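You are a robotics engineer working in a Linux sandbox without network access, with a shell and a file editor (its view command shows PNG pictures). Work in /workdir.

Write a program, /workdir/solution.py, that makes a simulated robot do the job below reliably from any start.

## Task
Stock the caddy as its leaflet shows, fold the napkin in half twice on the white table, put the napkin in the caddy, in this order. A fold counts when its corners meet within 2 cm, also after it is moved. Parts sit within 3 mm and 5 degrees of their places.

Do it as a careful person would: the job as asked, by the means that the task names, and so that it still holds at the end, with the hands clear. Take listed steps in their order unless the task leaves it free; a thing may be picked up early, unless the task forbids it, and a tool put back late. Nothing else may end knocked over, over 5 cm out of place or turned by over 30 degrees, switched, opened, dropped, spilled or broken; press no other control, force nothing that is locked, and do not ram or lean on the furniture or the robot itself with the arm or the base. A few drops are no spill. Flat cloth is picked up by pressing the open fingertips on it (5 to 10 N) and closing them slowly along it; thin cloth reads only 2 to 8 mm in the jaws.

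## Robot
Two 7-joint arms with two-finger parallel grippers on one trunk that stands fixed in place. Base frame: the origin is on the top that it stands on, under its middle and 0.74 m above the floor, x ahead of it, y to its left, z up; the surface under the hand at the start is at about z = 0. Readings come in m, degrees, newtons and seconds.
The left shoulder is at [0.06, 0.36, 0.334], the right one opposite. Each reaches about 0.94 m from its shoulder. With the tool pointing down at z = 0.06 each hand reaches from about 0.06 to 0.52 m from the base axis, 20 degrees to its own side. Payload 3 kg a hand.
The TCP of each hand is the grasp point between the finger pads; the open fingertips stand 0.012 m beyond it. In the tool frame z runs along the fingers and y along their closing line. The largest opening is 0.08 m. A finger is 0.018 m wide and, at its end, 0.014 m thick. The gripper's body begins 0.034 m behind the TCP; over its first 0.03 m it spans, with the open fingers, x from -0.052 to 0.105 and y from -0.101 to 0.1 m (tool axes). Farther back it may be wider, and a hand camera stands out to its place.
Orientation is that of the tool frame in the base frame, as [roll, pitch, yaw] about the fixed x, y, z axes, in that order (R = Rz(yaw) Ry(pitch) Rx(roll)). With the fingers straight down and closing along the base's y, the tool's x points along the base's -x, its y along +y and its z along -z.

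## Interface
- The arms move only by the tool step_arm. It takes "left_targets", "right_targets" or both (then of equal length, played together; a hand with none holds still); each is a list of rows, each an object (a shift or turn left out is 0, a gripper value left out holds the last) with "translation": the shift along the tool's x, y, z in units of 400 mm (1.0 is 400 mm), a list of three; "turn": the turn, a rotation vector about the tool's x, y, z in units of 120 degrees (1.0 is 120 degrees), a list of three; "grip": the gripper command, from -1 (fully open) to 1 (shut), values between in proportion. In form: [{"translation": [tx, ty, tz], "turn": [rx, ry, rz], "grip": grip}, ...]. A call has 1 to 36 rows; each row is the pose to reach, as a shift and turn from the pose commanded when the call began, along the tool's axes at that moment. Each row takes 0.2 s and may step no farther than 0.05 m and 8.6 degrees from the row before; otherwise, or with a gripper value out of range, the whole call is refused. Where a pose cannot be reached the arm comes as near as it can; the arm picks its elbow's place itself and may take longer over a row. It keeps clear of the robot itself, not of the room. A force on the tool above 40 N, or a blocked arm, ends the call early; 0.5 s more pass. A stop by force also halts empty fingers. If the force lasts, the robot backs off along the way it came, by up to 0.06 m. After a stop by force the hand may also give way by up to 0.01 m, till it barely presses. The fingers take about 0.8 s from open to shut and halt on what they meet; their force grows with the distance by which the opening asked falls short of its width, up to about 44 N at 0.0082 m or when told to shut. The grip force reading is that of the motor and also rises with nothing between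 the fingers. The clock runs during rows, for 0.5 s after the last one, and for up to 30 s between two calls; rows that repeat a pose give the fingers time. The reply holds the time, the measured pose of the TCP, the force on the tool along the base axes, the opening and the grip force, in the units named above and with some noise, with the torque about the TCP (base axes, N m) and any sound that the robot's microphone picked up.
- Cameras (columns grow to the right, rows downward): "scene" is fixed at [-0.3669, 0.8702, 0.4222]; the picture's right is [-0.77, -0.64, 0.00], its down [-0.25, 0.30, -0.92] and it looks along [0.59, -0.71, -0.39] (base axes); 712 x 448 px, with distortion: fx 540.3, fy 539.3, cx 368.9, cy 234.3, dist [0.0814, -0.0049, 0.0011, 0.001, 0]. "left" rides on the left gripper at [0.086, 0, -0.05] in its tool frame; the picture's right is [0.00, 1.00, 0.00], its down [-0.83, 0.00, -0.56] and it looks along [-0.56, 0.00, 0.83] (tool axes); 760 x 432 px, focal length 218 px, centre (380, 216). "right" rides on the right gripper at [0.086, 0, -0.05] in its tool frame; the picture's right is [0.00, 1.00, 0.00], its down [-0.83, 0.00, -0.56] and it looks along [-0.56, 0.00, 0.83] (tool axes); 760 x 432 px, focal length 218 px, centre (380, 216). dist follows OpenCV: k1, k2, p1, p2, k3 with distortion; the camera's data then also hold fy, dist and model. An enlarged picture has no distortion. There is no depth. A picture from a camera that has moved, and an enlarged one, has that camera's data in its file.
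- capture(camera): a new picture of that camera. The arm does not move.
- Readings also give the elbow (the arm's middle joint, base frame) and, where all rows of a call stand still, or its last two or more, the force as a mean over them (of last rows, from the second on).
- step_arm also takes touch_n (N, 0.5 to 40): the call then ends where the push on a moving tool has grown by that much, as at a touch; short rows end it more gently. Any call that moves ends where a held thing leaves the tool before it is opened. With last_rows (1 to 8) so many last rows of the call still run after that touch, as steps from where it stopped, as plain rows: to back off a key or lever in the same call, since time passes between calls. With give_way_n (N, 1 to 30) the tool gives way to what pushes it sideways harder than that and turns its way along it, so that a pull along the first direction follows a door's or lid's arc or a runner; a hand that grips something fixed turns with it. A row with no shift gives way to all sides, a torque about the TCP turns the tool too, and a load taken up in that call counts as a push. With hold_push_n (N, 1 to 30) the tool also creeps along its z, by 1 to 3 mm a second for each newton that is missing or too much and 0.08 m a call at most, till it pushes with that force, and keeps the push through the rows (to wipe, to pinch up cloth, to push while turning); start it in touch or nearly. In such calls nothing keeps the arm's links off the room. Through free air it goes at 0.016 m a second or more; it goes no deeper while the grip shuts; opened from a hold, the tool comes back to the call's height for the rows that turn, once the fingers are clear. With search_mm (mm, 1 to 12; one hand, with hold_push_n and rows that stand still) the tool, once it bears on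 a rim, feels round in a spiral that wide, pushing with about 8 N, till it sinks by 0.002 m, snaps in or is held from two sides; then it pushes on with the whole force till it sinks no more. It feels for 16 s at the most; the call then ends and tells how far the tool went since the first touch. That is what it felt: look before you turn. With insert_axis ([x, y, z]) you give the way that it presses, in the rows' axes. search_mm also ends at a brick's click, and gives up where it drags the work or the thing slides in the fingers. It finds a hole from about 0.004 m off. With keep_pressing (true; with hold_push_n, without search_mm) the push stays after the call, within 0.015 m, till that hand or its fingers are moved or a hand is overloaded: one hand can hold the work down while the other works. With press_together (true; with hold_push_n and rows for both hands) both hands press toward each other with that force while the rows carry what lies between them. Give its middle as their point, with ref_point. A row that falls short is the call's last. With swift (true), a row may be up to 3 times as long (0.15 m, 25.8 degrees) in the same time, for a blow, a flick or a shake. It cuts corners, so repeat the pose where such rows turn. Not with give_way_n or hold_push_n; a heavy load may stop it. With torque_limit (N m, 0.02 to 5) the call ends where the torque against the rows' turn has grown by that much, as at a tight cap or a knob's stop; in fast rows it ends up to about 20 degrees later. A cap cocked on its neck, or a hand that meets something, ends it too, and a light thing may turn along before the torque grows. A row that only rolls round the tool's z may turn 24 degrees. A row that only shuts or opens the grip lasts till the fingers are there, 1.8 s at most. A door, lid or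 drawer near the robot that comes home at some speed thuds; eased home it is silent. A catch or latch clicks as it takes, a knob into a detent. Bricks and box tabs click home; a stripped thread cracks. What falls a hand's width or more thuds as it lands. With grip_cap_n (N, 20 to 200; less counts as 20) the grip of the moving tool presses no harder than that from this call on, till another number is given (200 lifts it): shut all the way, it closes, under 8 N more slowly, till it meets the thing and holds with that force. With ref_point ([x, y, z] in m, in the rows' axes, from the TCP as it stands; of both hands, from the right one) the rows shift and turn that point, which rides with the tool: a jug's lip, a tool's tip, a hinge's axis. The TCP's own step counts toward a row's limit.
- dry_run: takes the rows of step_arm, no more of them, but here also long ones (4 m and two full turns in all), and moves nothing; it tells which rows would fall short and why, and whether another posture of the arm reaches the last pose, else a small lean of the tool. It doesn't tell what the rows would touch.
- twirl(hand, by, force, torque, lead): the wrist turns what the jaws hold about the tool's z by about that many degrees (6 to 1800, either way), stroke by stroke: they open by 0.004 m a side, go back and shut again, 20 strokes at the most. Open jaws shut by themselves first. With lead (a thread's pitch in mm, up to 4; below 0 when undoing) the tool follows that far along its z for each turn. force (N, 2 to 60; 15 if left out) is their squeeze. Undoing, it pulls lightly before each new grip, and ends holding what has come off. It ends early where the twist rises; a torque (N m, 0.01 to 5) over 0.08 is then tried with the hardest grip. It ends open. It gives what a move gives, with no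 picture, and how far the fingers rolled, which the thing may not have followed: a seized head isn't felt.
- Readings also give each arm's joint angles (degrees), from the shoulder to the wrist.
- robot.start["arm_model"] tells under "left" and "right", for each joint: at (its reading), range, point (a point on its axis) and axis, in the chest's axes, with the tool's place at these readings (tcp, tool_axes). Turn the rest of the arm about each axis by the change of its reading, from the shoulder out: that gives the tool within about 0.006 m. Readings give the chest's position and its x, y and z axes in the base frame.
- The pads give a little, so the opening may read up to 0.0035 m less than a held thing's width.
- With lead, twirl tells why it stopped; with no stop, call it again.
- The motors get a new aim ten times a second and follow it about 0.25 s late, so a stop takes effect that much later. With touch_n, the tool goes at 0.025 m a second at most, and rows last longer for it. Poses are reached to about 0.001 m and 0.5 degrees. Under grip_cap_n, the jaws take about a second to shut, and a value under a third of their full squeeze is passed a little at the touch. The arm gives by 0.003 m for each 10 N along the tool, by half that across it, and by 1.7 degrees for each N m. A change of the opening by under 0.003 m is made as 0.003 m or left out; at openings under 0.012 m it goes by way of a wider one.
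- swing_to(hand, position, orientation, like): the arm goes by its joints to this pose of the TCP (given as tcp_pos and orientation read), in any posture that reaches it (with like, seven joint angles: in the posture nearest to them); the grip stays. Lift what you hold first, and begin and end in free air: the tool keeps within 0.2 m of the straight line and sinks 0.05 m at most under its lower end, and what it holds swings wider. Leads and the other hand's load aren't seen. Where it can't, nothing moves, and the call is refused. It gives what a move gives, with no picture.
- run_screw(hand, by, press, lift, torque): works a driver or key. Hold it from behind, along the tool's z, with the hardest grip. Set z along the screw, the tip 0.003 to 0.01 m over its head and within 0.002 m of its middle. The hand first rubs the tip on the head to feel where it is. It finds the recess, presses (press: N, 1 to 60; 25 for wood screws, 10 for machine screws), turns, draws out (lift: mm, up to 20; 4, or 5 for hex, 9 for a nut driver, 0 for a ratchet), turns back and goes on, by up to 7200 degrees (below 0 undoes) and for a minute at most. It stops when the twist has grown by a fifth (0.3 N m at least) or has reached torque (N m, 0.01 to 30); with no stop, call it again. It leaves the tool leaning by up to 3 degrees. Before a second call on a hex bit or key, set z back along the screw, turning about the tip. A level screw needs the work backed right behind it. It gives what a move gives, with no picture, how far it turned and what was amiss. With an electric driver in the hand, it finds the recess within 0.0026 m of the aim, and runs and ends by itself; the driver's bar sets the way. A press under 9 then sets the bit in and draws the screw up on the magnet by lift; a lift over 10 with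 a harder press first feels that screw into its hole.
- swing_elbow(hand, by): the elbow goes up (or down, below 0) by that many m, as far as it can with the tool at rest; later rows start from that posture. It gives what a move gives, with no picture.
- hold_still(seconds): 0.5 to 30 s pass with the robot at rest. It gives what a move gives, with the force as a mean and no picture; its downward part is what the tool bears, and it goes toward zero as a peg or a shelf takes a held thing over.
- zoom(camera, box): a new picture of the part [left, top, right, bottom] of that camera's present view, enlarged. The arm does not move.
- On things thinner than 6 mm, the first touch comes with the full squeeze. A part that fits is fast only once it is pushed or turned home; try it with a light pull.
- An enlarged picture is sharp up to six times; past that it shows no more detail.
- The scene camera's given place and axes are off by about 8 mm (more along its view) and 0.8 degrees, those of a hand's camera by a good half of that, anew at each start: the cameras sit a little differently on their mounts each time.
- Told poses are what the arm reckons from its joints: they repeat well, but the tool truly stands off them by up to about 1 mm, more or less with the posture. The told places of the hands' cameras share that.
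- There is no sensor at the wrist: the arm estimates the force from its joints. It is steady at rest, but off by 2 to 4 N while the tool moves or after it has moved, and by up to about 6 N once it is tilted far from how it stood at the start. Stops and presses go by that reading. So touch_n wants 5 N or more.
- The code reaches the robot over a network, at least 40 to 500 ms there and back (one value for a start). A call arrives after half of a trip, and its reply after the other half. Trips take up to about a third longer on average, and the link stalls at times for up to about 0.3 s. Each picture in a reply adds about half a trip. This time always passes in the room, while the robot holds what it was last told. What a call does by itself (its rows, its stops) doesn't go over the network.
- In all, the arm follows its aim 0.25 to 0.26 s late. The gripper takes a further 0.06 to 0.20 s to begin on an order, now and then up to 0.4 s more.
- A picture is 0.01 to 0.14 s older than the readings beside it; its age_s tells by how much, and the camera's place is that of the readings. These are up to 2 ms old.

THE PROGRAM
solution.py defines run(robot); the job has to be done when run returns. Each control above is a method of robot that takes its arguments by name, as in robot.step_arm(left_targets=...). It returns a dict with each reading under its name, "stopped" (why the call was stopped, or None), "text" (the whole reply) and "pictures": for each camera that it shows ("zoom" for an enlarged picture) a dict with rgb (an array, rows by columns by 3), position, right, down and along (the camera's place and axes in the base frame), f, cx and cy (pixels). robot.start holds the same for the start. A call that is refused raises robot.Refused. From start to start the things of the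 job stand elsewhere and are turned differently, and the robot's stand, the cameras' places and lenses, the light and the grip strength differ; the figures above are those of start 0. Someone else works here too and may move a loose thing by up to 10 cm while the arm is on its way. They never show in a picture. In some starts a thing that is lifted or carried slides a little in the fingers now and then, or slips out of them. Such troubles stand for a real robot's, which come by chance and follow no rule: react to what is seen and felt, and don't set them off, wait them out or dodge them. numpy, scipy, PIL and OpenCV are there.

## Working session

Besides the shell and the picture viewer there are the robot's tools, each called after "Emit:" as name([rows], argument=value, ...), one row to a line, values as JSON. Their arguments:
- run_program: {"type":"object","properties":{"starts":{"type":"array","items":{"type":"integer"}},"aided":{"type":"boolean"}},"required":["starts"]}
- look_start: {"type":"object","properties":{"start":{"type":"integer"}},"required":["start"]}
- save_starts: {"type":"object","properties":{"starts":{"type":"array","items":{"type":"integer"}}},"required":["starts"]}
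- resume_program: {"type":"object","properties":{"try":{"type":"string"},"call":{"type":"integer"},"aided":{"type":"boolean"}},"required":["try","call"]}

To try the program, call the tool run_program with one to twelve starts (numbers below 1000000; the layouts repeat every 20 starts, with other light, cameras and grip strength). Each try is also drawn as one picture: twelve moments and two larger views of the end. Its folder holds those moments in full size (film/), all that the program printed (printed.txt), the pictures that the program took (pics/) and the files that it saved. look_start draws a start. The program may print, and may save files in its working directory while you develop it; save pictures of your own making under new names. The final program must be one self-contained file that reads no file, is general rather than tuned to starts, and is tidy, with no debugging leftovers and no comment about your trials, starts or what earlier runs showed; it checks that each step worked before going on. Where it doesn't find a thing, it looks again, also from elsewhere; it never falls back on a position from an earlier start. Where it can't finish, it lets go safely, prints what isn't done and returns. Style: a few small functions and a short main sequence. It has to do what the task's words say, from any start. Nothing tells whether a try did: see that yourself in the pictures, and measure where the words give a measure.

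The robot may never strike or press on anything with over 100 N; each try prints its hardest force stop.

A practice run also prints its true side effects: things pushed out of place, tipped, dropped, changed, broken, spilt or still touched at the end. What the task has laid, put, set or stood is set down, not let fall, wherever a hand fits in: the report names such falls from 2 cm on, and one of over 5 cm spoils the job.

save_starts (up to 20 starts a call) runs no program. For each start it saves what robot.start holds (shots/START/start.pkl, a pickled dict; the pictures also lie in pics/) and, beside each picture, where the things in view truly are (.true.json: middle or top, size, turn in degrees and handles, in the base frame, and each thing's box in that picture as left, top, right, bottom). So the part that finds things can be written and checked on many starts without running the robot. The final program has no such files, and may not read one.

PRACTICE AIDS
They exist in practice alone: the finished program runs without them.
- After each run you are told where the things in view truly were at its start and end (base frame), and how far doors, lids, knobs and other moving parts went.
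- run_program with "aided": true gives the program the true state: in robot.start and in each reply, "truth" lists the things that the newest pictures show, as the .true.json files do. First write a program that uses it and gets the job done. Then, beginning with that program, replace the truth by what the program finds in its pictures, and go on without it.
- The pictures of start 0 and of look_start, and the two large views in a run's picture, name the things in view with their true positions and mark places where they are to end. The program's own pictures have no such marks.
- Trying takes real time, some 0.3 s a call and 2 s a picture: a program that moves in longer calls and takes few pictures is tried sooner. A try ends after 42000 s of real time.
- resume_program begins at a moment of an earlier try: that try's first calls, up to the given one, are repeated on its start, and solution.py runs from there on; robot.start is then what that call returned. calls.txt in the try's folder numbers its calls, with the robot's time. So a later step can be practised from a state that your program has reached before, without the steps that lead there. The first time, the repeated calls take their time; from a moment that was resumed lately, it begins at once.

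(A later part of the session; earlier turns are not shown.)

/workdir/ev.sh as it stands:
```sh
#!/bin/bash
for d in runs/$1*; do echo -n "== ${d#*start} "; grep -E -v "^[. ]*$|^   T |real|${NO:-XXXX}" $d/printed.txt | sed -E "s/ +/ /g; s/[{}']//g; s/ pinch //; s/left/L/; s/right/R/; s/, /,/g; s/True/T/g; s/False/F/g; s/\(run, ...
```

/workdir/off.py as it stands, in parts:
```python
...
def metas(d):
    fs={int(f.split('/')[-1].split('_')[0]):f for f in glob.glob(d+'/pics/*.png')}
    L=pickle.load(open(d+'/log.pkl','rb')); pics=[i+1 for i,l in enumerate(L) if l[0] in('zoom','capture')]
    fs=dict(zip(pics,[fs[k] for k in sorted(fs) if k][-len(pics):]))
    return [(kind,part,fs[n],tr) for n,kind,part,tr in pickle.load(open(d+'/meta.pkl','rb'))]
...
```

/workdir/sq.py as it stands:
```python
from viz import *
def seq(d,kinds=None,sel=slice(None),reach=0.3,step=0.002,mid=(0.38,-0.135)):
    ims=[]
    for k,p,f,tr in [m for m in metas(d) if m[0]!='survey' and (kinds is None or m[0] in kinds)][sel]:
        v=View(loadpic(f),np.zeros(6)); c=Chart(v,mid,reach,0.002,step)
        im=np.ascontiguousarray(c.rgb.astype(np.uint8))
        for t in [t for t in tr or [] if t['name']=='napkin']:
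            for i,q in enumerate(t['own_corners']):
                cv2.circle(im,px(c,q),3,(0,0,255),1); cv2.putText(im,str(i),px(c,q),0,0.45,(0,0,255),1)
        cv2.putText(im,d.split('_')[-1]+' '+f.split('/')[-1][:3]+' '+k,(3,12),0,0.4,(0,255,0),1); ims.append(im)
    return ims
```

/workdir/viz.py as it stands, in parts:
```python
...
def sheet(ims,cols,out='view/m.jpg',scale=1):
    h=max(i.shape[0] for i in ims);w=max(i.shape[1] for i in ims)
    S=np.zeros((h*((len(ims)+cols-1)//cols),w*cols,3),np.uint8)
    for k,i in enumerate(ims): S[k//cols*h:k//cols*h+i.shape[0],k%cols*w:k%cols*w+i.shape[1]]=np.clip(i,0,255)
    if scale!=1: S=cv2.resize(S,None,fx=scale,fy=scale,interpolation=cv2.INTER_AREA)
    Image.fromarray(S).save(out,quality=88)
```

```bash
cd /workdir && cat src/30_parts.py src/35_partsight.py src/40_stock.py; cat viz.py mont.py build.sh; ls runs | tail -30
```

```text
# ---------------------------------------------------------------- the caddy and its parts

CADDY_SIZE, CADDY_TOP = np.array([0.304, 0.24]), 0.022
TRAY_SIZE, TRAY_MIDDLE, TRAY_FLOOR = np.array([0.228, 0.228]), np.array([-0.029, 0.0]), 0.006
HOLES = np.array([(0.12, 0.0864), (0.12, 0.0288), (0.12, -0.0288), (0.12, -0.0864)])

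# A mark is what a thing is known by: level circles at a height above its foot, and the shade at their centre.
Mark = namedtuple("Mark", "height radii shade")
HOLE_MARKS = [Mark(0.016, (radius, radius + 0.0016), None) for radius in (0.0182, 0.0182, 0.0202, 0.0232)]
WHITE, GREY, BLACK = (0, 0, -0.4), (0.22, 0.5, -1.6), (0.15, 0.15, -2.2)
RED, AMBER, YELLOW = (1.08, 0.7, -1.8), (0.61, 1.45, -1.8), (0.29, 1.6, -0.9)

# In the leaflet's order. The seat is the height of the foot once the part is in its place.
Part = namedtuple("Part", "name radius height grip_height grip_width hole seat mark")
PARTS = [
    Part("salt shaker", 0.0175, 0.068, 0.046, 0.035, 0, TRAY_FLOOR, Mark(0.068, (0.0115, 0.0132), WHITE)),
    Part("pepper shaker", 0.0175, 0.068, 0.046, 0.035, 1, TRAY_FLOOR, Mark(0.068, (0.0115, 0.0132), GREY)),
    Part("sauce bottle", 0.0195, 0.115, 0.106, 0.017, 2, TRAY_FLOOR, Mark(0.115, (0.007, 0.0085), RED)),
    Part("honey pot", 0.0225, 0.05, 0.048, 0.045, 3, TRAY_FLOOR, Mark(0.05, (0.0185, 0.0227), AMBER)),
    Part("honey pot lid", 0.0225, 0.029, 0.028, 0.016, 3, 0.05, Mark(0.01, (0.0227,), YELLOW)),
    Part("salt cap", 0.017, 0.015, 0.016, 0.034, 0, 0.064, Mark(0.0135, (0.017,), WHITE)),
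    Part("pepper cap", 0.017, 0.015, 0.016, 0.034, 1, 0.064, Mark(0.0135, (0.017,), WHITE)),
    Part("sauce cap", 0.012, 0.018, 0.016, 0.024, 2, 0.106, Mark(0.018, (0.0115,), BLACK)),
]


class Caddy(namedtuple("Caddy", "x y angle")):
    """Its own first axis points from the tray to the row of holes."""

    @property
    def axes(self):
        return towards(np.array([self.angle, self.angle + 90]))

    @property
    def corners(self):
        return self.spot(np.array([(1, 1), (1, -1), (-1, -1), (-1, 1)]) * CADDY_SIZE / 2)

    def spot(self, own=(0.0, 0.0)):
        return self[:2] + np.asarray(own) @ self.axes

    def beyond(self, spots, size=CADDY_SIZE, middle=(0.0, 0.0)):
        return (np.abs((spots - self.spot(middle)) @ self.axes.T) - size / 2).max(-1)

    def seat(self, part):
        return at(self.spot(HOLES[part.hole]), part.seat)

    def uppermost(self, hole, placed):
        """The mark and the foot of whatever shows on top at a hole."""
        stack = [(part.mark, self.seat(part)) for part in placed if part.hole == hole]
        return stack[-1] if stack else (HOLE_MARKS[hole], at(self.spot(HOLES[hole]), TRAY_FLOOR))


def ring_scores(chart, radii):
    """For each cell, how much of the circles round it shows as an edge; 1 is all of them."""
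    slopes = np.gradient(chart.logs, axis=0) + 1j * np.gradient(chart.logs, axis=1)
    edges = (slopes ** 2).sum(-1)
    edges /= cv2.dilate(np.abs(edges), disc(2)) + 4e-4
    reach = int(max(radii) / chart.step) + 3
    around = np.arange(-reach, reach + 1)[:, None] + 1j * np.arange(-reach, reach + 1)
    weights = sum(np.exp(-(np.abs(around) - radius / chart.step) ** 2 / 0.8) for radius in radii)
    kernel = weights / weights.sum() * np.exp(2j * np.angle(around))
    return cv2.filter2D(edges.real, -1, kernel.real) + cv2.filter2D(edges.imag, -1, kernel.imag)


def pinpoint(view, mark, foot, reach):
    """The exact foot of a thing that stands within reach of the given one, and how clearly it shows."""
    chart = Chart(view, foot[:2], reach + max(mark.radii) + 0.003, foot[2] + mark.height, 0.0004)
    scores = ring_scores(chart, mark.radii) * (length(chart.grid - foot[:2]) < reach)
    peak = chart.grid[np.unravel_index(scores.argmax(), scores.shape)]
    weights = np.maximum(scores - 0.8 * scores.max(), 1e-9) * (length(chart.grid - peak) < 0.001)
    return at(np.average(chart.grid.reshape(-1, 2), 0, weights.ravel()), foot[2]), scores.max()


def search(views, mark, foot, reach, taken):
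    """The rough foot of a thing that at least two views agree on, away from the spots already taken."""
    layers = []
    for view in views:
        chart = Chart(view, foot[:2], reach + 0.03, foot[2] + mark.height)
        likeness = np.exp(-length((cv2.blur(chart.shades, (7, 7)) - mark.shade) / (0.3, 0.6, 1.2)) ** 2)
        layers.append(cv2.dilate(ring_scores(chart, mark.radii) * likeness, disc(8)))
    scores = cv2.blur(np.sort(layers, 0)[-3:-1].mean(0), (7, 7)) * (length(chart.grid - foot[:2]) < reach)
    for other in taken:
        scores[length(chart.grid - other[:2]) < 0.026] = 0
    print('     search %.2f'%scores.max(),end='') #DEBUG
    best = chart.grid[np.unravel_index(scores.argmax(), scores.shape)]
    print('/%.2f'%scores[length(chart.grid-best)>0.026].max(),end='') #DEBUG
    return at(best, foot[2]) if scores.max() > 0.15 else None


def rough_caddy(view):
    """The wooden rectangle of the right size, turned so that its holes lie on the side away from the robot."""
    chart = Chart(view, view.place[:2], 0.45, CADDY_TOP, 0.0015)
    wood = closed(opened((chart.shades[..., :2] > (0.15, 0.3)).all(-1), 2), 3)
    patches, count = ndimage.label(opened(ndimage.binary_fill_holes(wood), 18))
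    for patch in range(1, count + 1):
        middle, size, angle = cv2.minAreaRect(np.float32(chart.outline(patches == patch)))
        if np.abs(sorted(size, reverse=True) - CADDY_SIZE).max() < 0.03:
            holes = cv2.dilate(ring_scores(chart, (0.0185, 0.0205, 0.0235)), disc(8))
            ways = [Caddy(*middle, wrapped(angle + 90 * (size[0] < size[1]) + turn)) for turn in (0, 180)]
            return max(ways, key=lambda caddy: chart.read(holes, caddy.spot(HOLES)).sum())
    return None


def align(views, marks, feet, mount):
    """Finds how the camera sits on its mount and where the things stand, so that all views agree."""
    heights = feet[:, 2] + [mark.height for mark in marks]
    for reach in (0.015, 0.004):
        found = [[pinpoint(view, mark, foot, reach) for mark, foot in zip(marks, feet)] for view in views]
        pixels = [view.pixels(np.c_[[foot[:2] for foot, _ in row], heights]) for view, row in zip(views, found)]
        weights = np.clip(np.array([[score for _, score in row] for row in found]) / 0.2 - 1, 0.01, 1)[..., None]

        def misses(guess):
            spots = guess[6:].reshape(-1, 2)
            for view in views:
                view.remount(guess[:6])
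            seen = np.array([view.spots(row, heights) for view, row in zip(views, pixels)])
            row_length = length(spots[0] - spots[3]) - length(HOLES[0] - HOLES[3])
            return np.r_[(weights * (seen - spots)).ravel(), row_length, 0.05 * guess[:6]]

        guess = least_squares(misses, np.r_[mount, feet[:, :2].ravel()], loss="soft_l1", f_scale=0.0003).x
        misses(guess)
        mount, feet = guess[:6], np.c_[guess[6:].reshape(-1, 2), feet[:, 2]]
    return mount, feet


def find_caddy(arms):
    for y in (-0.42, -0.2, -0.5):
        arms.move("right", Pose(0.46, y, 0.3, 0, 30))
        caddy = rough_caddy(View(arms.call("capture", camera="right")["pictures"]["right"], arms.mount))
        if caddy:
            return caddy
    raise Trouble("the caddy is not in sight")


def survey(arms, placed, loose):
    """Turns the wrist above the caddy and gives the caddy's pose and the feet of the loose parts."""
    caddy = find_caddy(arms)
    spot, views = caddy.spot((0.015, 0)), []
    for height, reach, turns in ((0.21, 0.19, (120, 30, -60, -150)), (0.26, 0.3, (-110, -20, 70, 150))):
        for turn in turns:
            arms.move("right", Pose(*spot, height, arms.links["right"].middle_yaw(spot) + turn))
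            views.append(look(arms, caddy.spot(), reach, CADDY_TOP))
        marks, feet = map(list, zip(*(caddy.uppermost(hole, placed) for hole in range(4))))
        for part in loose:
            foot = search(views, part.mark, at(caddy.spot(), TRAY_FLOOR), reach + 0.03, feet)
            if foot is None and part == PARTS[len(placed)]:
                foot = search(views, part.mark, caddy.seat(part), 0.012, [])
            if foot is None:
                break
            marks.append(part.mark)
            feet.append(foot if caddy.beyond(foot[:2]) < 0 else at(foot, 0))
        else:
            arms.mount, feet = align(views, marks, np.array(feet), arms.mount)
            caddy = Caddy(*feet[:4, :2].mean(0), heading(feet[0] - feet[3]) - 90)
            return Caddy(*caddy.spot(-HOLES.mean(0)), caddy.angle), dict(zip(loose, feet[4:]))
    raise Trouble(f"the {part.name} is nowhere to be seen standing")


# ---------------------------------------------------------------- stocking

OVER_PARTS = 0.16


def hand_points(gap):
    """Points that fill the fingers, the gripper's body, its camera and the wrist, in the tool's axes."""
    boxes = [((-0.009, 0.009), (gap / 2, gap / 2 + 0.014), (-0.01, 0.012)),
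             ((-0.01, 0.01), (gap / 2, gap / 2 + 0.03), (-0.034, -0.015)),
             ((-0.03, 0.03), (0, 0.101), (-0.1, -0.034)),
             ((-0.055, -0.03), (0, 0.016), (-0.08, -0.045)),
             ((0.075, 0.11), (0, 0.016), (-0.08, -0.045)),
             ((0.03, 0.11), (0, 0.016), (-0.1, -0.07)),
             ((-0.05, 0.05), (0, 0.05), (-0.28, -0.27))]
    half = np.array([point for box in boxes
                     for point in product(*(np.linspace(*span, int(np.ptp(span) / 0.012) + 2) for span in box))])
    return np.vstack([half, half * (1, -1, 1)])


def clearance(pose, hand, caddy, standing):
    """The hand's room from the caddy and the parts. On the outer side it has to keep close over the caddy."""
    points = pose.place + pose.turn.apply(hand)
    spots, heights = points[:, :2], points[:, 2]
    frame = np.max([caddy.beyond(spots), -caddy.beyond(spots, TRAY_SIZE, TRAY_MIDDLE), heights - CADDY_TOP], 0)
    room = [frame.min(), spots[:, 1].min() - caddy.corners[:, 1].min() + 0.045]
    for part, foot in standing.items():
        away, over = length(spots - foot[:2]), heights - foot[2]
        room += [np.maximum(away - part.radius, over - 0.65 * part.height).min(),
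                 np.maximum(away - max(part.mark.radii) - 0.002, over - part.height).min()]
    return min(room)


def carrying_route(part, pick, put, standing):
    """From the grasp to above the place, no higher than it takes to pass over what stands near the way."""
    way = np.linspace(pick.spot, put.spot, 20)
    level = max(pick.z + 0.06, put.z + 0.045)
    for other, foot in standing.items():
        near = length(way - foot[:2]).min() < other.radius + part.radius + 0.015
        level = max(level, foot[2] + other.height + (part.grip_height + 0.015 if near else 0.005))
    bend = pick.shifted(0.15 * (put.spot - pick.spot)) if pick.tilt else pick
    return [pick.shifted(up=0.025), bend.height(level), put.height(max(level, put.z + 0.075))]


def plan_transfer(links, part, source, caddy, standing):
    """The roomiest and most upright way of holding the hand in which the arm can make the whole transfer."""
    hand = hand_points(part.grip_width + 0.014)
    options = []
    for tilt in (0, 5, 15, 25, 32):
        ends = [{yaw: links.unwound(Pose(*foot, yaw, tilt).shifted(up=part.grip_height)) for yaw in range(0, 360, 5)}
                for foot in (source, caddy.seat(part))]
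        rooms = [{yaw: clearance(pose, hand, caddy, standing) for yaw, pose in end.items()} for end in ends]
        for yaw, spin in product(ends[0], range(-150, 181, 30)):
            pick, put = ends[0][yaw], ends[1][(yaw + spin) % 360]
            room = min(rooms[0][yaw], rooms[1][(yaw + spin) % 360], 0.01)
            strain = sum(abs(pose.yaw - heading(pose.spot - links.shoulder)) for pose in (pick, put))
            if room > 0:
                options.append((tilt + abs(spin) + strain / 20 - 3000 * room, pick, put))
    hopeless = set()
    for _, pick, put in sorted(options):
        if pick not in hopeless:
            route = [pick, *carrying_route(part, pick, put, standing), put]
            if links.follows(links.easy_posture(put), between([route[::-1]])[0], 2.5):
                return pick, put
            hopeless.add(pick)
    raise Trouble(f"there is no safe way to move the {part.name}")


def sighted(arms, mark, foot):
    """How far off its expected place a thing under the hand stands."""
    found, score = pinpoint(look(arms, foot[:2], 0.045, foot[2] + mark.height), mark, foot, 0.025)
    print('     sighted',np.round(1000*(found-foot)[:2],1),'%.2f'%score) #DEBUG
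    if score < 0.2 or length(found - foot) > 0.005:
        raise Trouble("something is not where it should stand")
    return (found - foot)[:2]


def holds(arms, part):
    return abs(arms.gap("right") - part.grip_width + 0.001) < 0.004


def take(arms, part, foot, pick, route):
    halfway = route[-1].shifted((pick.spot - route[-1].spot) / 2)
    arms.move("right", arms.pose("right").height(OVER_PARTS), halfway.height(OVER_PARTS), route[1],
              gap=part.grip_width + 0.014)
    pick = pick.shifted(sighted(arms, part.mark, foot))
    arms.settle("right", pick.height(foot[2] + part.height + 0.022))
    if arms.move("right", pick, speed=0.025, touch_n=8)["stopped"] and arms.pose("right").z > pick.z + 0.003:
        raise Trouble(f"the fingers met something beside the {part.name}")
    arms.settle("right", pick)
    arms.grip(["right"], [0])
    if not holds(arms, part):
        raise Trouble(f"the {part.name} is not between the fingers")
    arms.move("right", *route[:2], route[2])


def lower_into_place(arms, part, put):
    """Lowers the part by touch. Where it meets a rim, it is lifted off and tried close by."""
    depth = (CADDY_TOP if part.seat == TRAY_FLOOR else TRAY_FLOOR + PARTS[part.hole].height) - part.seat
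    ways = towards(put.yaw + np.array([0, 180, 90, 270, 45, 225, 135, 315]))
    for offset in [(0, 0), *(0.002 * ways[:4]), *(0.004 * ways)]:
        over = put.shifted(offset, depth + 0.01)
        arms.settle("right", arms.pose("right").height(over.z), over, speed=0.1)
        arms.move("right", put.shifted(offset, -0.005), speed=0.015, touch_n=6)
        print('     lowered',np.round(1000*np.array(offset),1),round(1000*(arms.pose('right').z-put.z),1)) #DEBUG
        if not holds(arms, part):
            raise Trouble(f"the {part.name} slipped out")
        if arms.pose("right").z < put.z + 0.55 * depth:
            return
    raise Trouble(f"the {part.name} does not go into its place")


def place(arms, part, caddy, placed, put):
    if not holds(arms, part):
        raise Trouble(f"the {part.name} slipped out")
    offset = sighted(arms, *caddy.uppermost(part.hole, placed))
    lower_into_place(arms, part, put.shifted(offset))
    if part.name.endswith("cap"):
        reply = arms.grip(["right"], [0] * 8, hold_push_n=28, insert_axis=put.turn.inv().apply(-UP).tolist())
        if "snap" not in reply["text"] and arms.pose("right").z > put.z + 0.0005:
            raise Trouble(f"the {part.name} did not click")
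    arms.grip(["right"], [part.grip_width + 0.012])
    arms.move("right", arms.pose("right").shifted(up=0.07))
    sighted(arms, part.mark, caddy.seat(part) + at(offset, 0))


def stock_caddy(arms):
    caddy, feet = survey(arms, [], PARTS)
    for count, part in enumerate(PARTS):
        placed, waiting = PARTS[:count], PARTS[count + 1:]
        in_hand = False
        for tries_left in range(3, -1, -1):
            print(part.name,arms.now['time_s']) #DEBUG
            try:
                if in_hand:
                    put = put.shifted(caddy.seat(part)[:2] - put.spot)
                    arms.move("right", put.height(arms.pose("right").z))
                else:
                    twin = min((other for other in feet if other.mark == part.mark and other not in placed),
                               key=lambda other: length(feet[other] - caddy.seat(part)))
                    feet[part], feet[twin] = feet[twin], feet[part]
                    standing = {other: feet[other] for other in waiting}
                    standing |= {other: caddy.seat(other) for other in placed if other.hole != part.hole}
                    pick, put = plan_transfer(arms.links["right"], part, feet[part], caddy, standing)
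                    take(arms, part, feet[part], pick, carrying_route(part, pick, put, standing))
                place(arms, part, caddy, placed, put)
                break
            except Trouble as trouble:
                print('TROUBLE',trouble) #DEBUG
                if not tries_left:
                    raise
                in_hand = holds(arms, part)
                arms.move("right", arms.pose("right").height(0.2))
                caddy, feet = survey(arms, placed, waiting if in_hand else [part, *waiting])
    return caddy
from off import *
from PIL import Image
def px(c,s): return tuple(int(round(x)) for x in ((np.array(s)[:2]-c.origin)/c.step)[::-1])
def drawnap(n,label=''):
    c=n.chart; im=np.ascontiguousarray(c.rgb.astype(np.uint8))
    cv2.polylines(im,[np.array([px(c,s) for s in n.outline])],True,(0,160,0),1)
    for t in n.tips():
        cv2.line(im,px(c,t.spot),px(c,t.spot+0.03*towards(t.inward)),(0,0,255),2)
        cv2.putText(im,'%d'%t.angle,px(c,t.spot),0,0.45,(0,0,0),1)
    cv2.putText(im,label,(3,14),0,0.45,(0,0,255),1)
    return im
def sheet(ims,cols,out='view/m.jpg',scale=1):
    h=max(i.shape[0] for i in ims);w=max(i.shape[1] for i in ims)
    S=np.zeros((h*((len(ims)+cols-1)//cols),w*cols,3),np.uint8)
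    for k,i in enumerate(ims): S[k//cols*h:k//cols*h+i.shape[0],k%cols*w:k%cols*w+i.shape[1]]=np.clip(i,0,255)
    if scale!=1: S=cv2.resize(S,None,fx=scale,fy=scale,interpolation=cv2.INTER_AREA)
    Image.fromarray(S).save(out,quality=88)
import sys,glob
from PIL import Image, ImageDraw
def mont(files,out,cols=2,W=760,rot=0):
    ims=[Image.open(f).convert('RGB') for f in files]
    H=max(int(W*i.height/i.width) for i in ims)
    rows=(len(ims)+cols-1)//cols
    im=Image.new('RGB',(W*cols,H*rows))
    for k,(i,f) in enumerate(zip(ims,files)):
        j=i.resize((W,int(W*i.height/i.width)),Image.LANCZOS).rotate(rot)
        ImageDraw.Draw(j).text((3,3),f.split('/')[-1],fill=(0,255,0))
        im.paste(j,((k%cols)*W,(k//cols)*H))
    im.save(out,quality=90)
if __name__=='__main__':
    mont(sys.argv[3:],'view/m.jpg',int(sys.argv[1]),int(sys.argv[2]))
#!/bin/bash
cat src/[0-8]*.py exp/dev.py "$@" > solution.py && python3 -m py_compile solution.py && date
016_start2
016_start3
016_start40
016_start41
016_start5
016_start6
017_start0
017_start1
017_start2
017_start3
017_start4
017_start5
017_start6
017_start7
018_start0
018_start1
018_start2
018_start3
018_start4
018_start5
018_start6
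018_start7
019_start0
019_start1
019_start2
019_start3
019_start4
019_start5
019_start6
019_start7
```

View /workdir/start0/pics/000_scene.png

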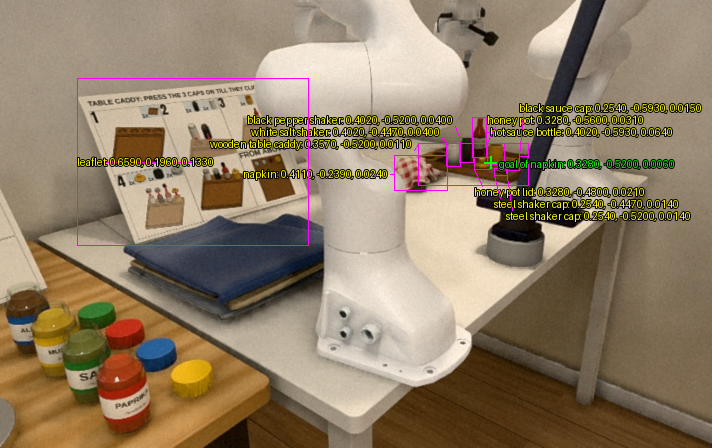

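```bash
cd /workdir && X=1200 ./ev.sh 019; cat shots/0/*.true.json | head -80; ls shots/0 runs/019_start1 runs/019_start1/pics runs/019_start1/film
```

```text
== 0 CONE -50 side F;L [47,-85] -198 0.0 22.1 ;! L miss;L [60,-46] -111 0.002 44.5 ;R [118,8] -6 0.0022 65.2 ; taut 0.277 [0.002,0.0022];R [133,18] 12 0.0 92.1 ;! R miss;

== 1 CONE -50 side F;L [48,-87] -198 0.0021 17.1 ; swing refused R [ 0.45 -0.02 0.13 27.58 0. 0. ];R [127,41] 28 0.0021 40.2 ;TROUBLE a move ended early: out of reach;R [63,-80] -10 0.0039 68.1 ; taut 0.357 [0.0021,0.0036];R [70,1] 0 0.0021 91.8 ; taut 0.304 [0.0021,0.0021]; open? area 0.60 hem 0.145 -10 merits [-0.21,0.34];

== 2 CONE -50 side F;L [48,-85] -197 0.0022 19.1 ;R [36,69] 70 0.0022 44.2 ; taut 0.268 [0.0022,0.0018];R [102,-24] 4 0.0022 72.4 ; taut 0.307 [0.0022,0.0022]; open? area 0.90 hem 0.323 -2 merits [0.22,0.36];PARAM 0.05 0.07 0.03; open? area 0.90 hem 0.323 -2 merits [0.22,0.36]; corners [-101,138] [-104,-188];R [59,-160] -51 0.0022 110.2 ;L [61,118] -51 0.0022 116.7 ; GAPS 1 03: 9,12: 26; rect [71,-18] [0.173 0.344] 130;R [41,-18] 40 0.013 146.5 ; GAPS 2 01: 62,03: 79,13: 108;

== 3 CONE -50 side T;L [52,-48] -103 0.0014 24.3 ;R [57,-28] -36 0.0028 51.6 ; taut 0.307 [0.0014,0.0028];! R hand cannotthe napkin where it lies;R [39,-30] -40 0.012 100.1 ; taut 0.307 [0.0014,0.0067];R [77,-95] -44 0.0021 129.1 ; taut 0.354 [0.0014,0.0018]; open? area 0.69 hem 0.331 -20 merits [0.39,-0.09];

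== 4 CONE -140 side F;L [49,-86] -199 0.0021 18.7 ;R [61,-72] 38 0.0029 42.6 ; taut 0.380 [0.0021,0.0027];R [77,-26] -12 0.0021 68.2 ; taut 0.309 [0.0021,0.0021]; open? area 0.37 hem 0.031 -51 merits [-0.2,0.0];

== 5 CONE -140 side F;L [47,-86] -198 0.0022 17.2 ; swing refused R [ 0.4 -0.1 0.13 -0.95 0. 0. ];R [36,18] -1 0.0 39.1 ;! R miss; swing refused R [ 0.4 -0.09 0.13 1.3 0. 0. ];R [46,24] 1 0.0 67.6 ;! R miss;EXC Trouble(a move ended early: stopped in row 2 (L hand): the force on the tool passed its limit at 40 N (the readings are from after the stop) (hand on the other arm);

== 6 CONE -140 side F;L [47,-87] -199 0.0022 20.2 ; swing refused R [ 0.4 -0.07 0.13 7.62 0. 0. ];R [61,35] 8 0.0018 46.3 ; taut 0.280 [0.0021,0.0017];R [120,43] -2 0.002 71.8 ;TROUBLE a move ended early: out of reach; swing refused R [ 0.42 -0.01 0.13 52.61 0. 0. ];TROUBLE a move ended early: stopped in row 9 (R hand): the force on the tool passed its limit at 49 N (the readings are from after the stop) (hand on the other arm);

== 7 CONE -140 side T;L [51,-48] -104 0.0016 18.1 ;R [54,-9] -5 0.0039 45.4 ; taut 0.291 [0.0016,0.0021];R [51,-96] -43 0.0021 71.8 ; taut 0.352 [0.0016,0.0021]; open? area 0.54 hem 0.330 0 merits [0.39,0.3];

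runs/019_start1:
calls.txt
film
film.png
log.pkl
meta.pkl
pics
printed.txt
solution.py

runs/019_start1/film:
00_0s.png
01_12s.png
02_23s.png
03_36s.png
04_41s.png
05_53s.png
06_60s.png
07_77s.png
08_83s.png
09_97s.png
10_103s.png
11_110s.png

runs/019_start1/pics:
000_left.json
000_left.png
000_right.json
000_right.png
000_scene.json
000_scene.png
003_zoom.json
003_zoom.png
016_zoom.json
016_zoom.png
035_zoom.json
035_zoom.png
049_zoom.json
049_zoom.png
065_zoom.json
065_zoom.png

shots/0:
pics
start.pklcat: 'shots/0/*.true.json': No such file or directory
```

```bash
cd /workdir && cat > /tmp/a.py <<'E'
from sq import *
ims=[]
for s in (1,2,4):
    ims+=seq(f'runs/019_start{s}',sel=slice(0,1),reach=0.12,step=0.0005,mid=(0.41,-0.24))
sheet(ims,3)
for k,p,f,tr in metas('runs/019_start2')[:1]:
    print([t for t in tr if t['name']=='napkin'])
for s in range(8):
    k,p,f,tr=metas(f'runs/019_start{s}')[0]
    print([t['own_corners'] for t in tr if t['name']=='napkin'])
E
rm -f view/m.jpg; python3 - < /tmp/a.py
```

```text
[{'name': 'napkin', 'centre': [0.411, -0.239, 0.024], 'corners': [[0.364, -0.354, 0.004], [0.427, -0.335, 0.037], [0.502, -0.132, 0.001], [0.403, -0.113, 0.015]], 'top_z': 0.069, 'own_corners': [[0.364, -0.354, 0.004], [0.411, -0.261, 0.001], [0.502, -0.132, 0.001], [0.342, -0.228, 0.006]], 'lies_open': 0.22}]
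[[[0.364, -0.354, 0.004], [0.411, -0.261, 0.001], [0.502, -0.132, 0.001], [0.342, -0.228, 0.006]]]
[[[0.364, -0.354, 0.004], [0.411, -0.261, 0.001], [0.502, -0.132, 0.001], [0.342, -0.228, 0.006]]]
[[[0.364, -0.354, 0.004], [0.411, -0.261, 0.001], [0.502, -0.132, 0.001], [0.342, -0.228, 0.006]]]
[[[0.363, -0.354, 0.004], [0.411, -0.261, 0.001], [0.502, -0.132, 0.001], [0.342, -0.228, 0.006]]]
[[[0.364, -0.354, 0.004], [0.411, -0.261, 0.001], [0.502, -0.132, 0.001], [0.342, -0.228, 0.006]]]
[[[0.364, -0.354, 0.004], [0.411, -0.261, 0.001], [0.502, -0.132, 0.001], [0.342, -0.228, 0.006]]]
[[[0.364, -0.354, 0.004], [0.411, -0.261, 0.001], [0.502, -0.132, 0.001], [0.342, -0.228, 0.006]]]
[[[0.364, -0.354, 0.004], [0.411, -0.261, 0.001], [0.502, -0.132, 0.001], [0.342, -0.228, 0.006]]]
```

View /workdir/view/m.jpg

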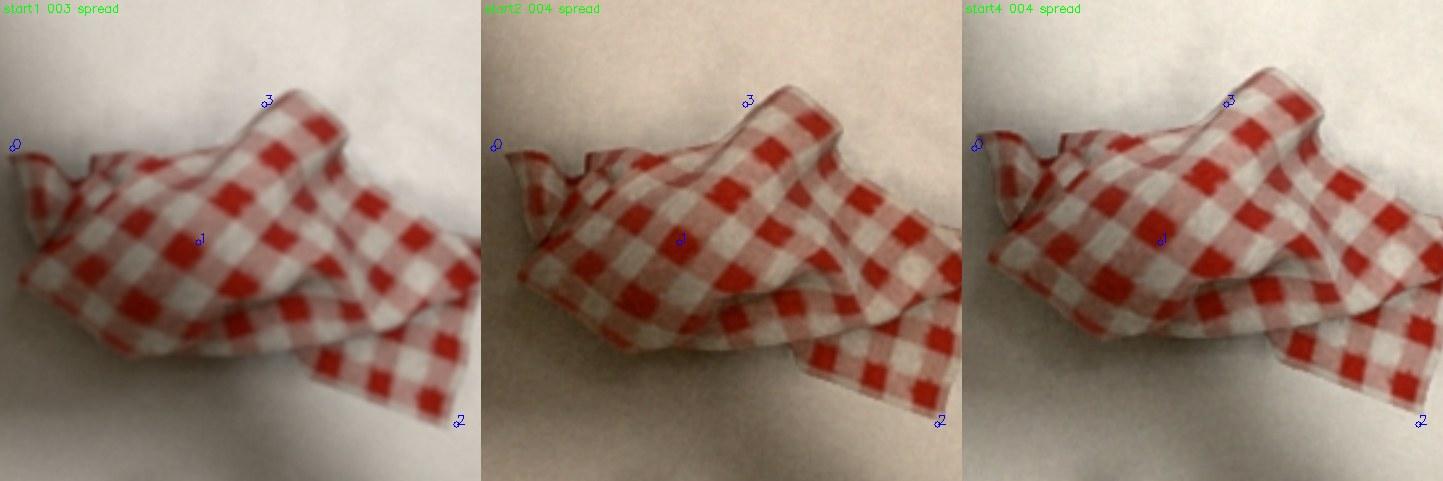

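```bash
cd /workdir && cat > /tmp/a.py <<'E'
from sq import *
ims=[]
ims+=seq('runs/019_start1',sel=slice(2,5),reach=0.27,step=0.0012)
ims+=seq('runs/019_start2',sel=slice(1,4),reach=0.27,step=0.0012)
ims+=seq('runs/019_start4',sel=slice(1,4),reach=0.27,step=0.0012)
sheet(ims,3)
E
rm -f view/m.jpg; python3 - < /tmp/a.py; ls runs/019_start{2,4}/film; which gcc cc g++ clang; python3 -c "import numba" 
```

```text
runs/019_start2/film:
00_0s.png
01_13s.png
02_25s.png
03_38s.png
04_51s.png
05_63s.png
06_78s.png
07_91s.png
08_110s.png
09_123s.png
10_147s.png
11_162s.png

runs/019_start4/film:
00_0s.png
01_6s.png
02_13s.png
03_24s.png
04_31s.png
05_43s.png
06_49s.png
07_55s.png
08_61s.png
09_79s.png
10_84s.png
11_86s.pngwhich: no gcc in (/usr/local/sbin:/usr/local/bin:/usr/sbin:/usr/bin:/sbin:/bin)
which: no cc in (/usr/local/sbin:/usr/local/bin:/usr/sbin:/usr/bin:/sbin:/bin)
which: no g++ in (/usr/local/sbin:/usr/local/bin:/usr/sbin:/usr/bin:/sbin:/bin)
which: no clang in (/usr/local/sbin:/usr/local/bin:/usr/sbin:/usr/bin:/sbin:/bin)
Traceback (most recent call last):
  File "<string>", line 1, in <module>
    import numba
ModuleNotFoundError: No module named 'numba'
```

View /workdir/view/m.jpg

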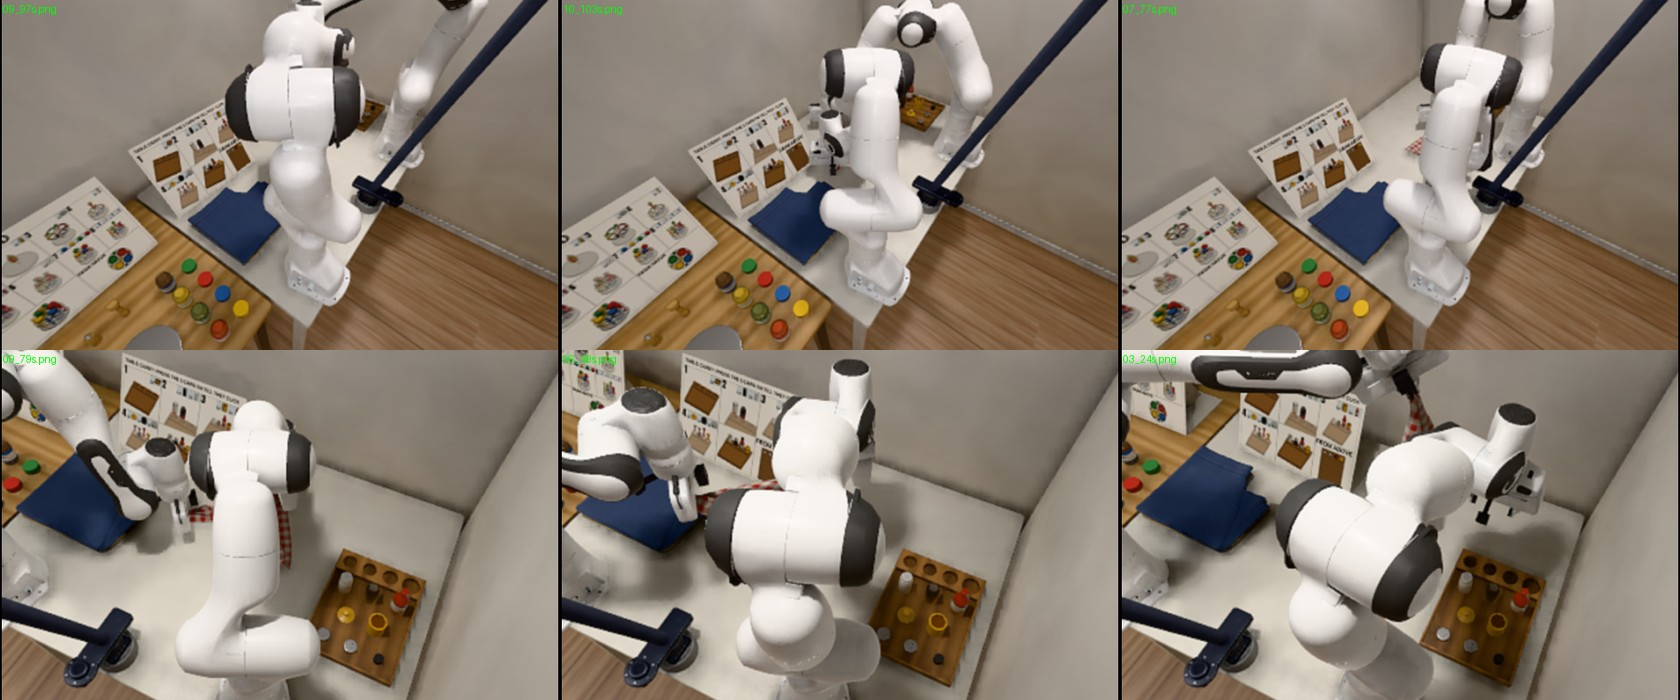

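```bash
cd /workdir; rm -f view/m.jpg; python3 mont.py 3 560 runs/019_start1/film/09_97s.png runs/019_start1/film/10_103s.png runs/019_start1/film/07_77s.png runs/019_start4/film/09_79s.png runs/019_start4/film/06_49s.png runs/019_start4/film/03_24s.png; python3 -c "
from PIL import Image;print(Image.open('runs/019_start1/film/09_97s.png').size)"
```

```text
(640, 400)
```

View /workdir/view/m.jpg

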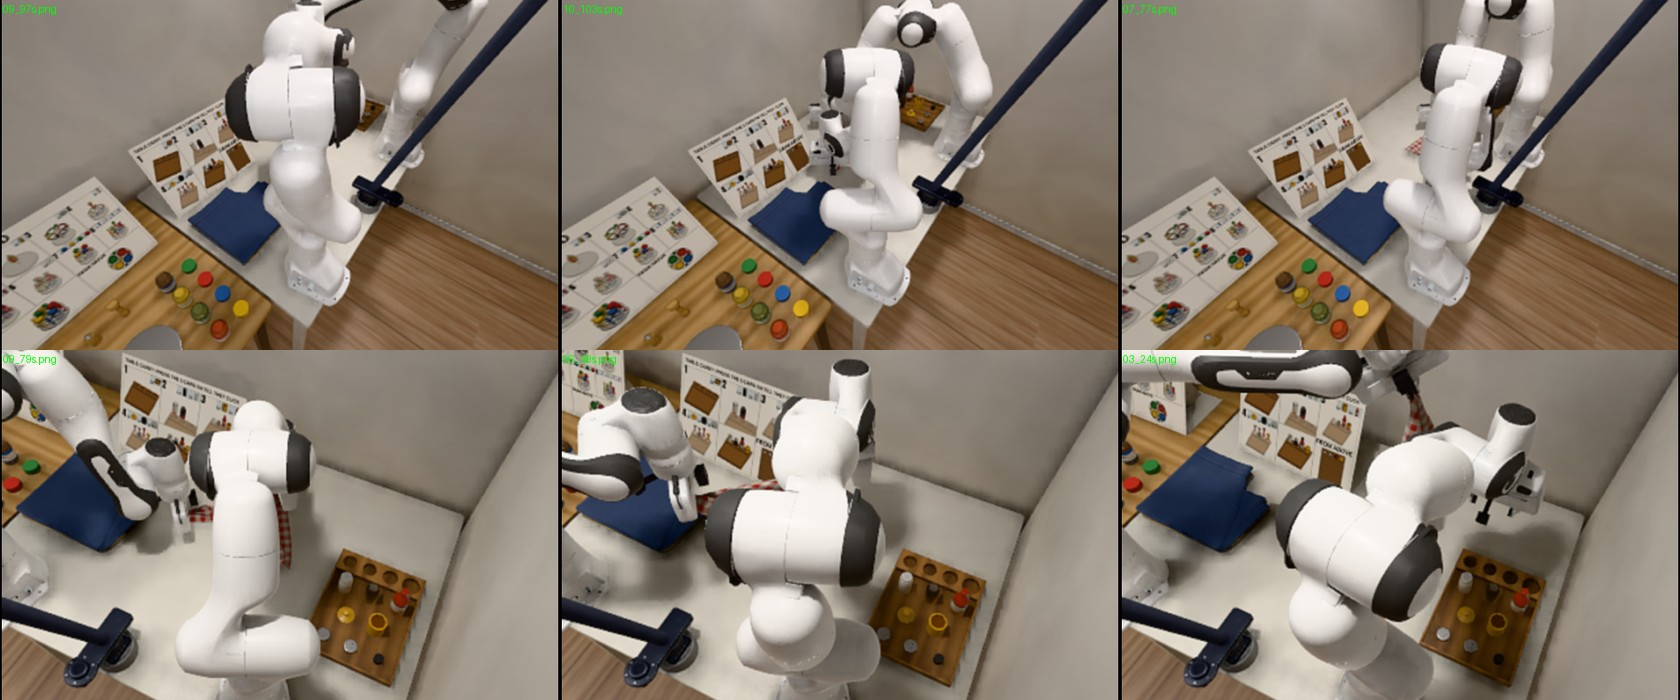

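```bash
cd /workdir && cat exp/e15.py; X=500 ./ev.sh 018; cat > /tmp/a.py <<'E'
from sq import *
ims=[]
for s in range(8):
    q=seq(f'runs/018_start{s}',sel=slice(1,4),reach=0.25,step=0.0017)
    ims+=q+[q[0]*0]*(3-len(q))
sheet(ims,6)
E
rm -f view/m.jpg; python3 - < /tmp/a.py; grep -n "def draw_out" -A12 runs/018_start0/solution.py
```

```text
def main(a):
    global CONE_YAW,CONE_Z,HEM,CAP
    CAP=190
    s=begin(a); KIND[0]='spread'
    CONE_Z=(0.28,0.21)[s%2]; HEM=s//2%2; CONE_YAW=(-50,-110)[s//4]
    print('CONE',CONE_Z,CONE_YAW,'HEM',HEM)
    for k in range(4):
        try:
            if not has_cloth(a,'left'):
                n=see_napkin(a); a.swing('right',ASIDE['right'])
                t=max((t for t in n.tips() if can_pinch(a,'left',corner_grasp(t).spot)),key=lambda t:t.merit)
                pinch(a,{'left':corner_grasp(t)},0.045)
            open_out(a)
            let_go(a,['right'])
            if open_corners(see_napkin(a)):
                let_go(a,['left']); n=see_napkin(a); CAP=a.now['time_s']+70
                return folds(a,n,(0.05,0.07)[s%2],*((0.07,0),(0.07,0.03),(0.07,0.05),(0.055,0.03))[s//2%4])
        except Trouble as e:
            print('TROUBLE',e)
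            if KIND[0]!='spread': return
            let_go(a,[h for h in SIDE if a.pose(h).z<0.1 and (h=='right' or not has_cloth(a,h))] or ['right'])
        if a.now['time_s']>125: return
        a.swing('right',ASIDE['right'])
== 0 CONE 0.28 -50 HEM 0;L [51,-65] -156 0.002 15.7 ; far tip [130,-79] 164 0.19 [(T,100),(T,195)]; swing refused R [ 0.45 -0.05 0.13 43.21 0. 0. ];R [106,20] 43 0.002 43.3 ; taut 0.363 [0.002,0.002];! R arm cannot make a move safely;EXC Trouble(the R arm cannot make a move safely) [(main,909),(let_go,731),(travel,178)];

== 1 CONE 0.21 -50 HEM 0;L [50,-67] -155 0.0024 16.4 ; far tip [87,-110] 109 0.40 [(T,80),(T,72)];R [84,-57] 59 0.0012 41.4 ; taut 0.398 [0.0021,0.0012]; flap tip [113,109] -130 0.26 r 0.274;R [74,102] 50 0.0 71.0 ;! R miss; far tip [24,-139] 112 0.34 [(T,144),(T,84)];R [0,-45] 65 0.0033 104.1 ; taut 0.327 [0.0021,0.003]; flap tip [15,-23] -166 0.31 r 0.274;! R hand cannotthe napkin where it lies;

== 2 CONE 0.28 -50 HEM 1;L [52,-66] -155 0.0022 18.0 ; far tip [98,-69] 135 0.32 [(T,148),(T,36)];R [38,11] 84 0.0025 43.7 ; taut 0.369 [0.0022,0.0025]; flap tip [33,26] -150 0.27 r 0.260;! R hand cannotthe napkin where it lies; far tip [-35,-73] 119 0.36 [(F,104),(T,132)];R [21,-7] -9 0.0022 93.7 ;! L arm cannot make a move safely; far tip [2,-76] 130 0.25 [(F,108),(T,88)];R [23,-29] 3 0.0022 129.6 ;! L arm cannot make a move safely;

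== 3 CONE 0.21 -50 HEM 1;L [50,-68] -155 0.0023 24.1 ; far tip [132,-69] 157 0.24 [(T,96),(T,76)];R [88,-40] 111 0.0117 48.5 ;! R miss; far tip [110,-83] 131 0.14 [(T,139),(T,152)]; swing refused R [ 0.48 -0.04 0.13 28.12 0. 0. ];R [132,8] 28 0.0106 82.1 ;! R miss; far tip [106,-82] 124 -0.06 [(T,112),(T,64)];R [54,-38] 109 0.0032 121.8 ; taut 0.322 [0.0023,0.0032];! R arm cannot make a move safely;EXC Trouble(the R arm cannot make a move safely) [(main,909),(let_go,732),(travel,178)];

== 4 CONE 0.28 -110 HEM 0;L [52,-67] -155 0.0025 23.1 ; far tip [90,-48] 159 0.13 [(T,88),(T,108)]; swing refused R [ 0.43 -0.09 0.13 51.41 0. 0. ];R [65,7] 51 0.0023 45.0 ; taut 0.411 [0.0025,0.0021]; flap tip [62,57] -147 0.25 r 0.270;R [22,61] 33 0.0 75.2 ;! R miss; far tip [-7,-47] 112 0.08 [(T,100),(T,108)];R [27,7] -5 0.004 102.7 ; taut 0.344 [0.0025,0.0038]; flap tip [76,29] -143 0.33 r 0.276;R [36,32] 37 0.0 128.1 ;! R miss;

== 5 CONE 0.21 -110 HEM 0;L [50,-67] -155 0.0023 19.9 ; far tip [81,-111] 156 0.23 [(T,72),(T,68)];R [46,-75] 94 0.0036 48.5 ; taut 0.383 [0.0023,0.0036]; flap tip [97,71] -135 0.28 r 0.277;R [58,67] 45 0.0 75.5 ;! R miss; far tip [42,-118] 116 0.22 [(T,104),(T,76)];R [12,-63] 95 0.0027 105.0 ; taut 0.384 [0.0023,0.0023]; flap tip [45,17] -151 0.22 r 0.280;! R hand cannotthe napkin where it lies;

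== 6 CONE 0.28 -110 HEM 1;L [52,-66] -154 0.0021 21.4 ; far tip [55,-81] 147 0.24 [(T,76),(T,80)];R [53,-28] 24 0.0022 53.7 ; taut 0.396 [0.0021,0.0021]; flap tip [63,31] -145 0.28 r 0.284;R [25,55] 64 0.0035 79.0 ; taut 0.222 [0.0021,0.0018]; open? area 0.67 hem 0.243 -11 merits [-0.12,0.15]; far tip [6,-24] 121 0.04 [(F,76),(T,44)];R [39,25] -3 0.002 121.6 ; taut 0.389 [0.0021,0.002]; flap tip [24,10] -163 0.31 r 0.277;! R hand cannotthe napkin where it lies;

== 7 CONE 0.21 -110 HEM 1;L [50,-68] -155 0.0023 17.9 ; far tip [76,-118] 133 0.41 [(T,144),(T,72)];R [26,-34] 78 0.0 43.8 ;! R miss; far tip [117,-114] 107 0.14 [(T,72),(T,72)]; swing refused R [ 0.51 -0.09 0.13 23.34 0. 0. ];R [134,-50] 23 0.0021 75.8 ; taut 0.394 [0.0023,0.0021]; flap tip [71,57] -139 0.27 r 0.270;R [31,76] 72 0.0021 103.7 ; taut 0.211 [0.0023,0.0021]; open? area 0.64 hem 0.258 -14 merits [0.11,0.25]; far tip [53,-139] 132 0.39 [(T,128),(T,84)];R [21,-64] 71 0.0021 146.9 ;! L arm 

737:def draw_out(arms):
738-    """Lets the cloth hang from the left hand and trails its lowest corner over the table."""
739-    far = Pose(*bench(0.075, -0.17), 0.485, CONE_YAW).leaning(AHEAD + 90, 25)
740-    arms.move("left", arms.pose("left").shifted(up=0.12), far.shifted(0.015 * BENCH_AXES[1]))
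741-    arms.move("left", far, speed=0.01)
742-    arms.move("left", Pose(*bench(0.06, 0.07), CONE_Z + 0.02, CONE_YAW), Pose(*bench(0.055, 0.17), CONE_Z, CONE_YAW), speed=0.13)
743-
744-
745-def lay_taut(arms, way, ahead=0.0, left=0.0):
746-    """Lifts the cloth with both hands, pulls it taut between them and draws it out over the table, forth or back."""
747-    line = heading(arms.pose("left").spot - arms.pose("right").spot)
748-    yaws = {"left": AHEAD - 90, "right": wrapped(AHEAD - 90, arms.pose("right").yaw + wrapped(AHEAD + 90 - line), 180)}
749-
```

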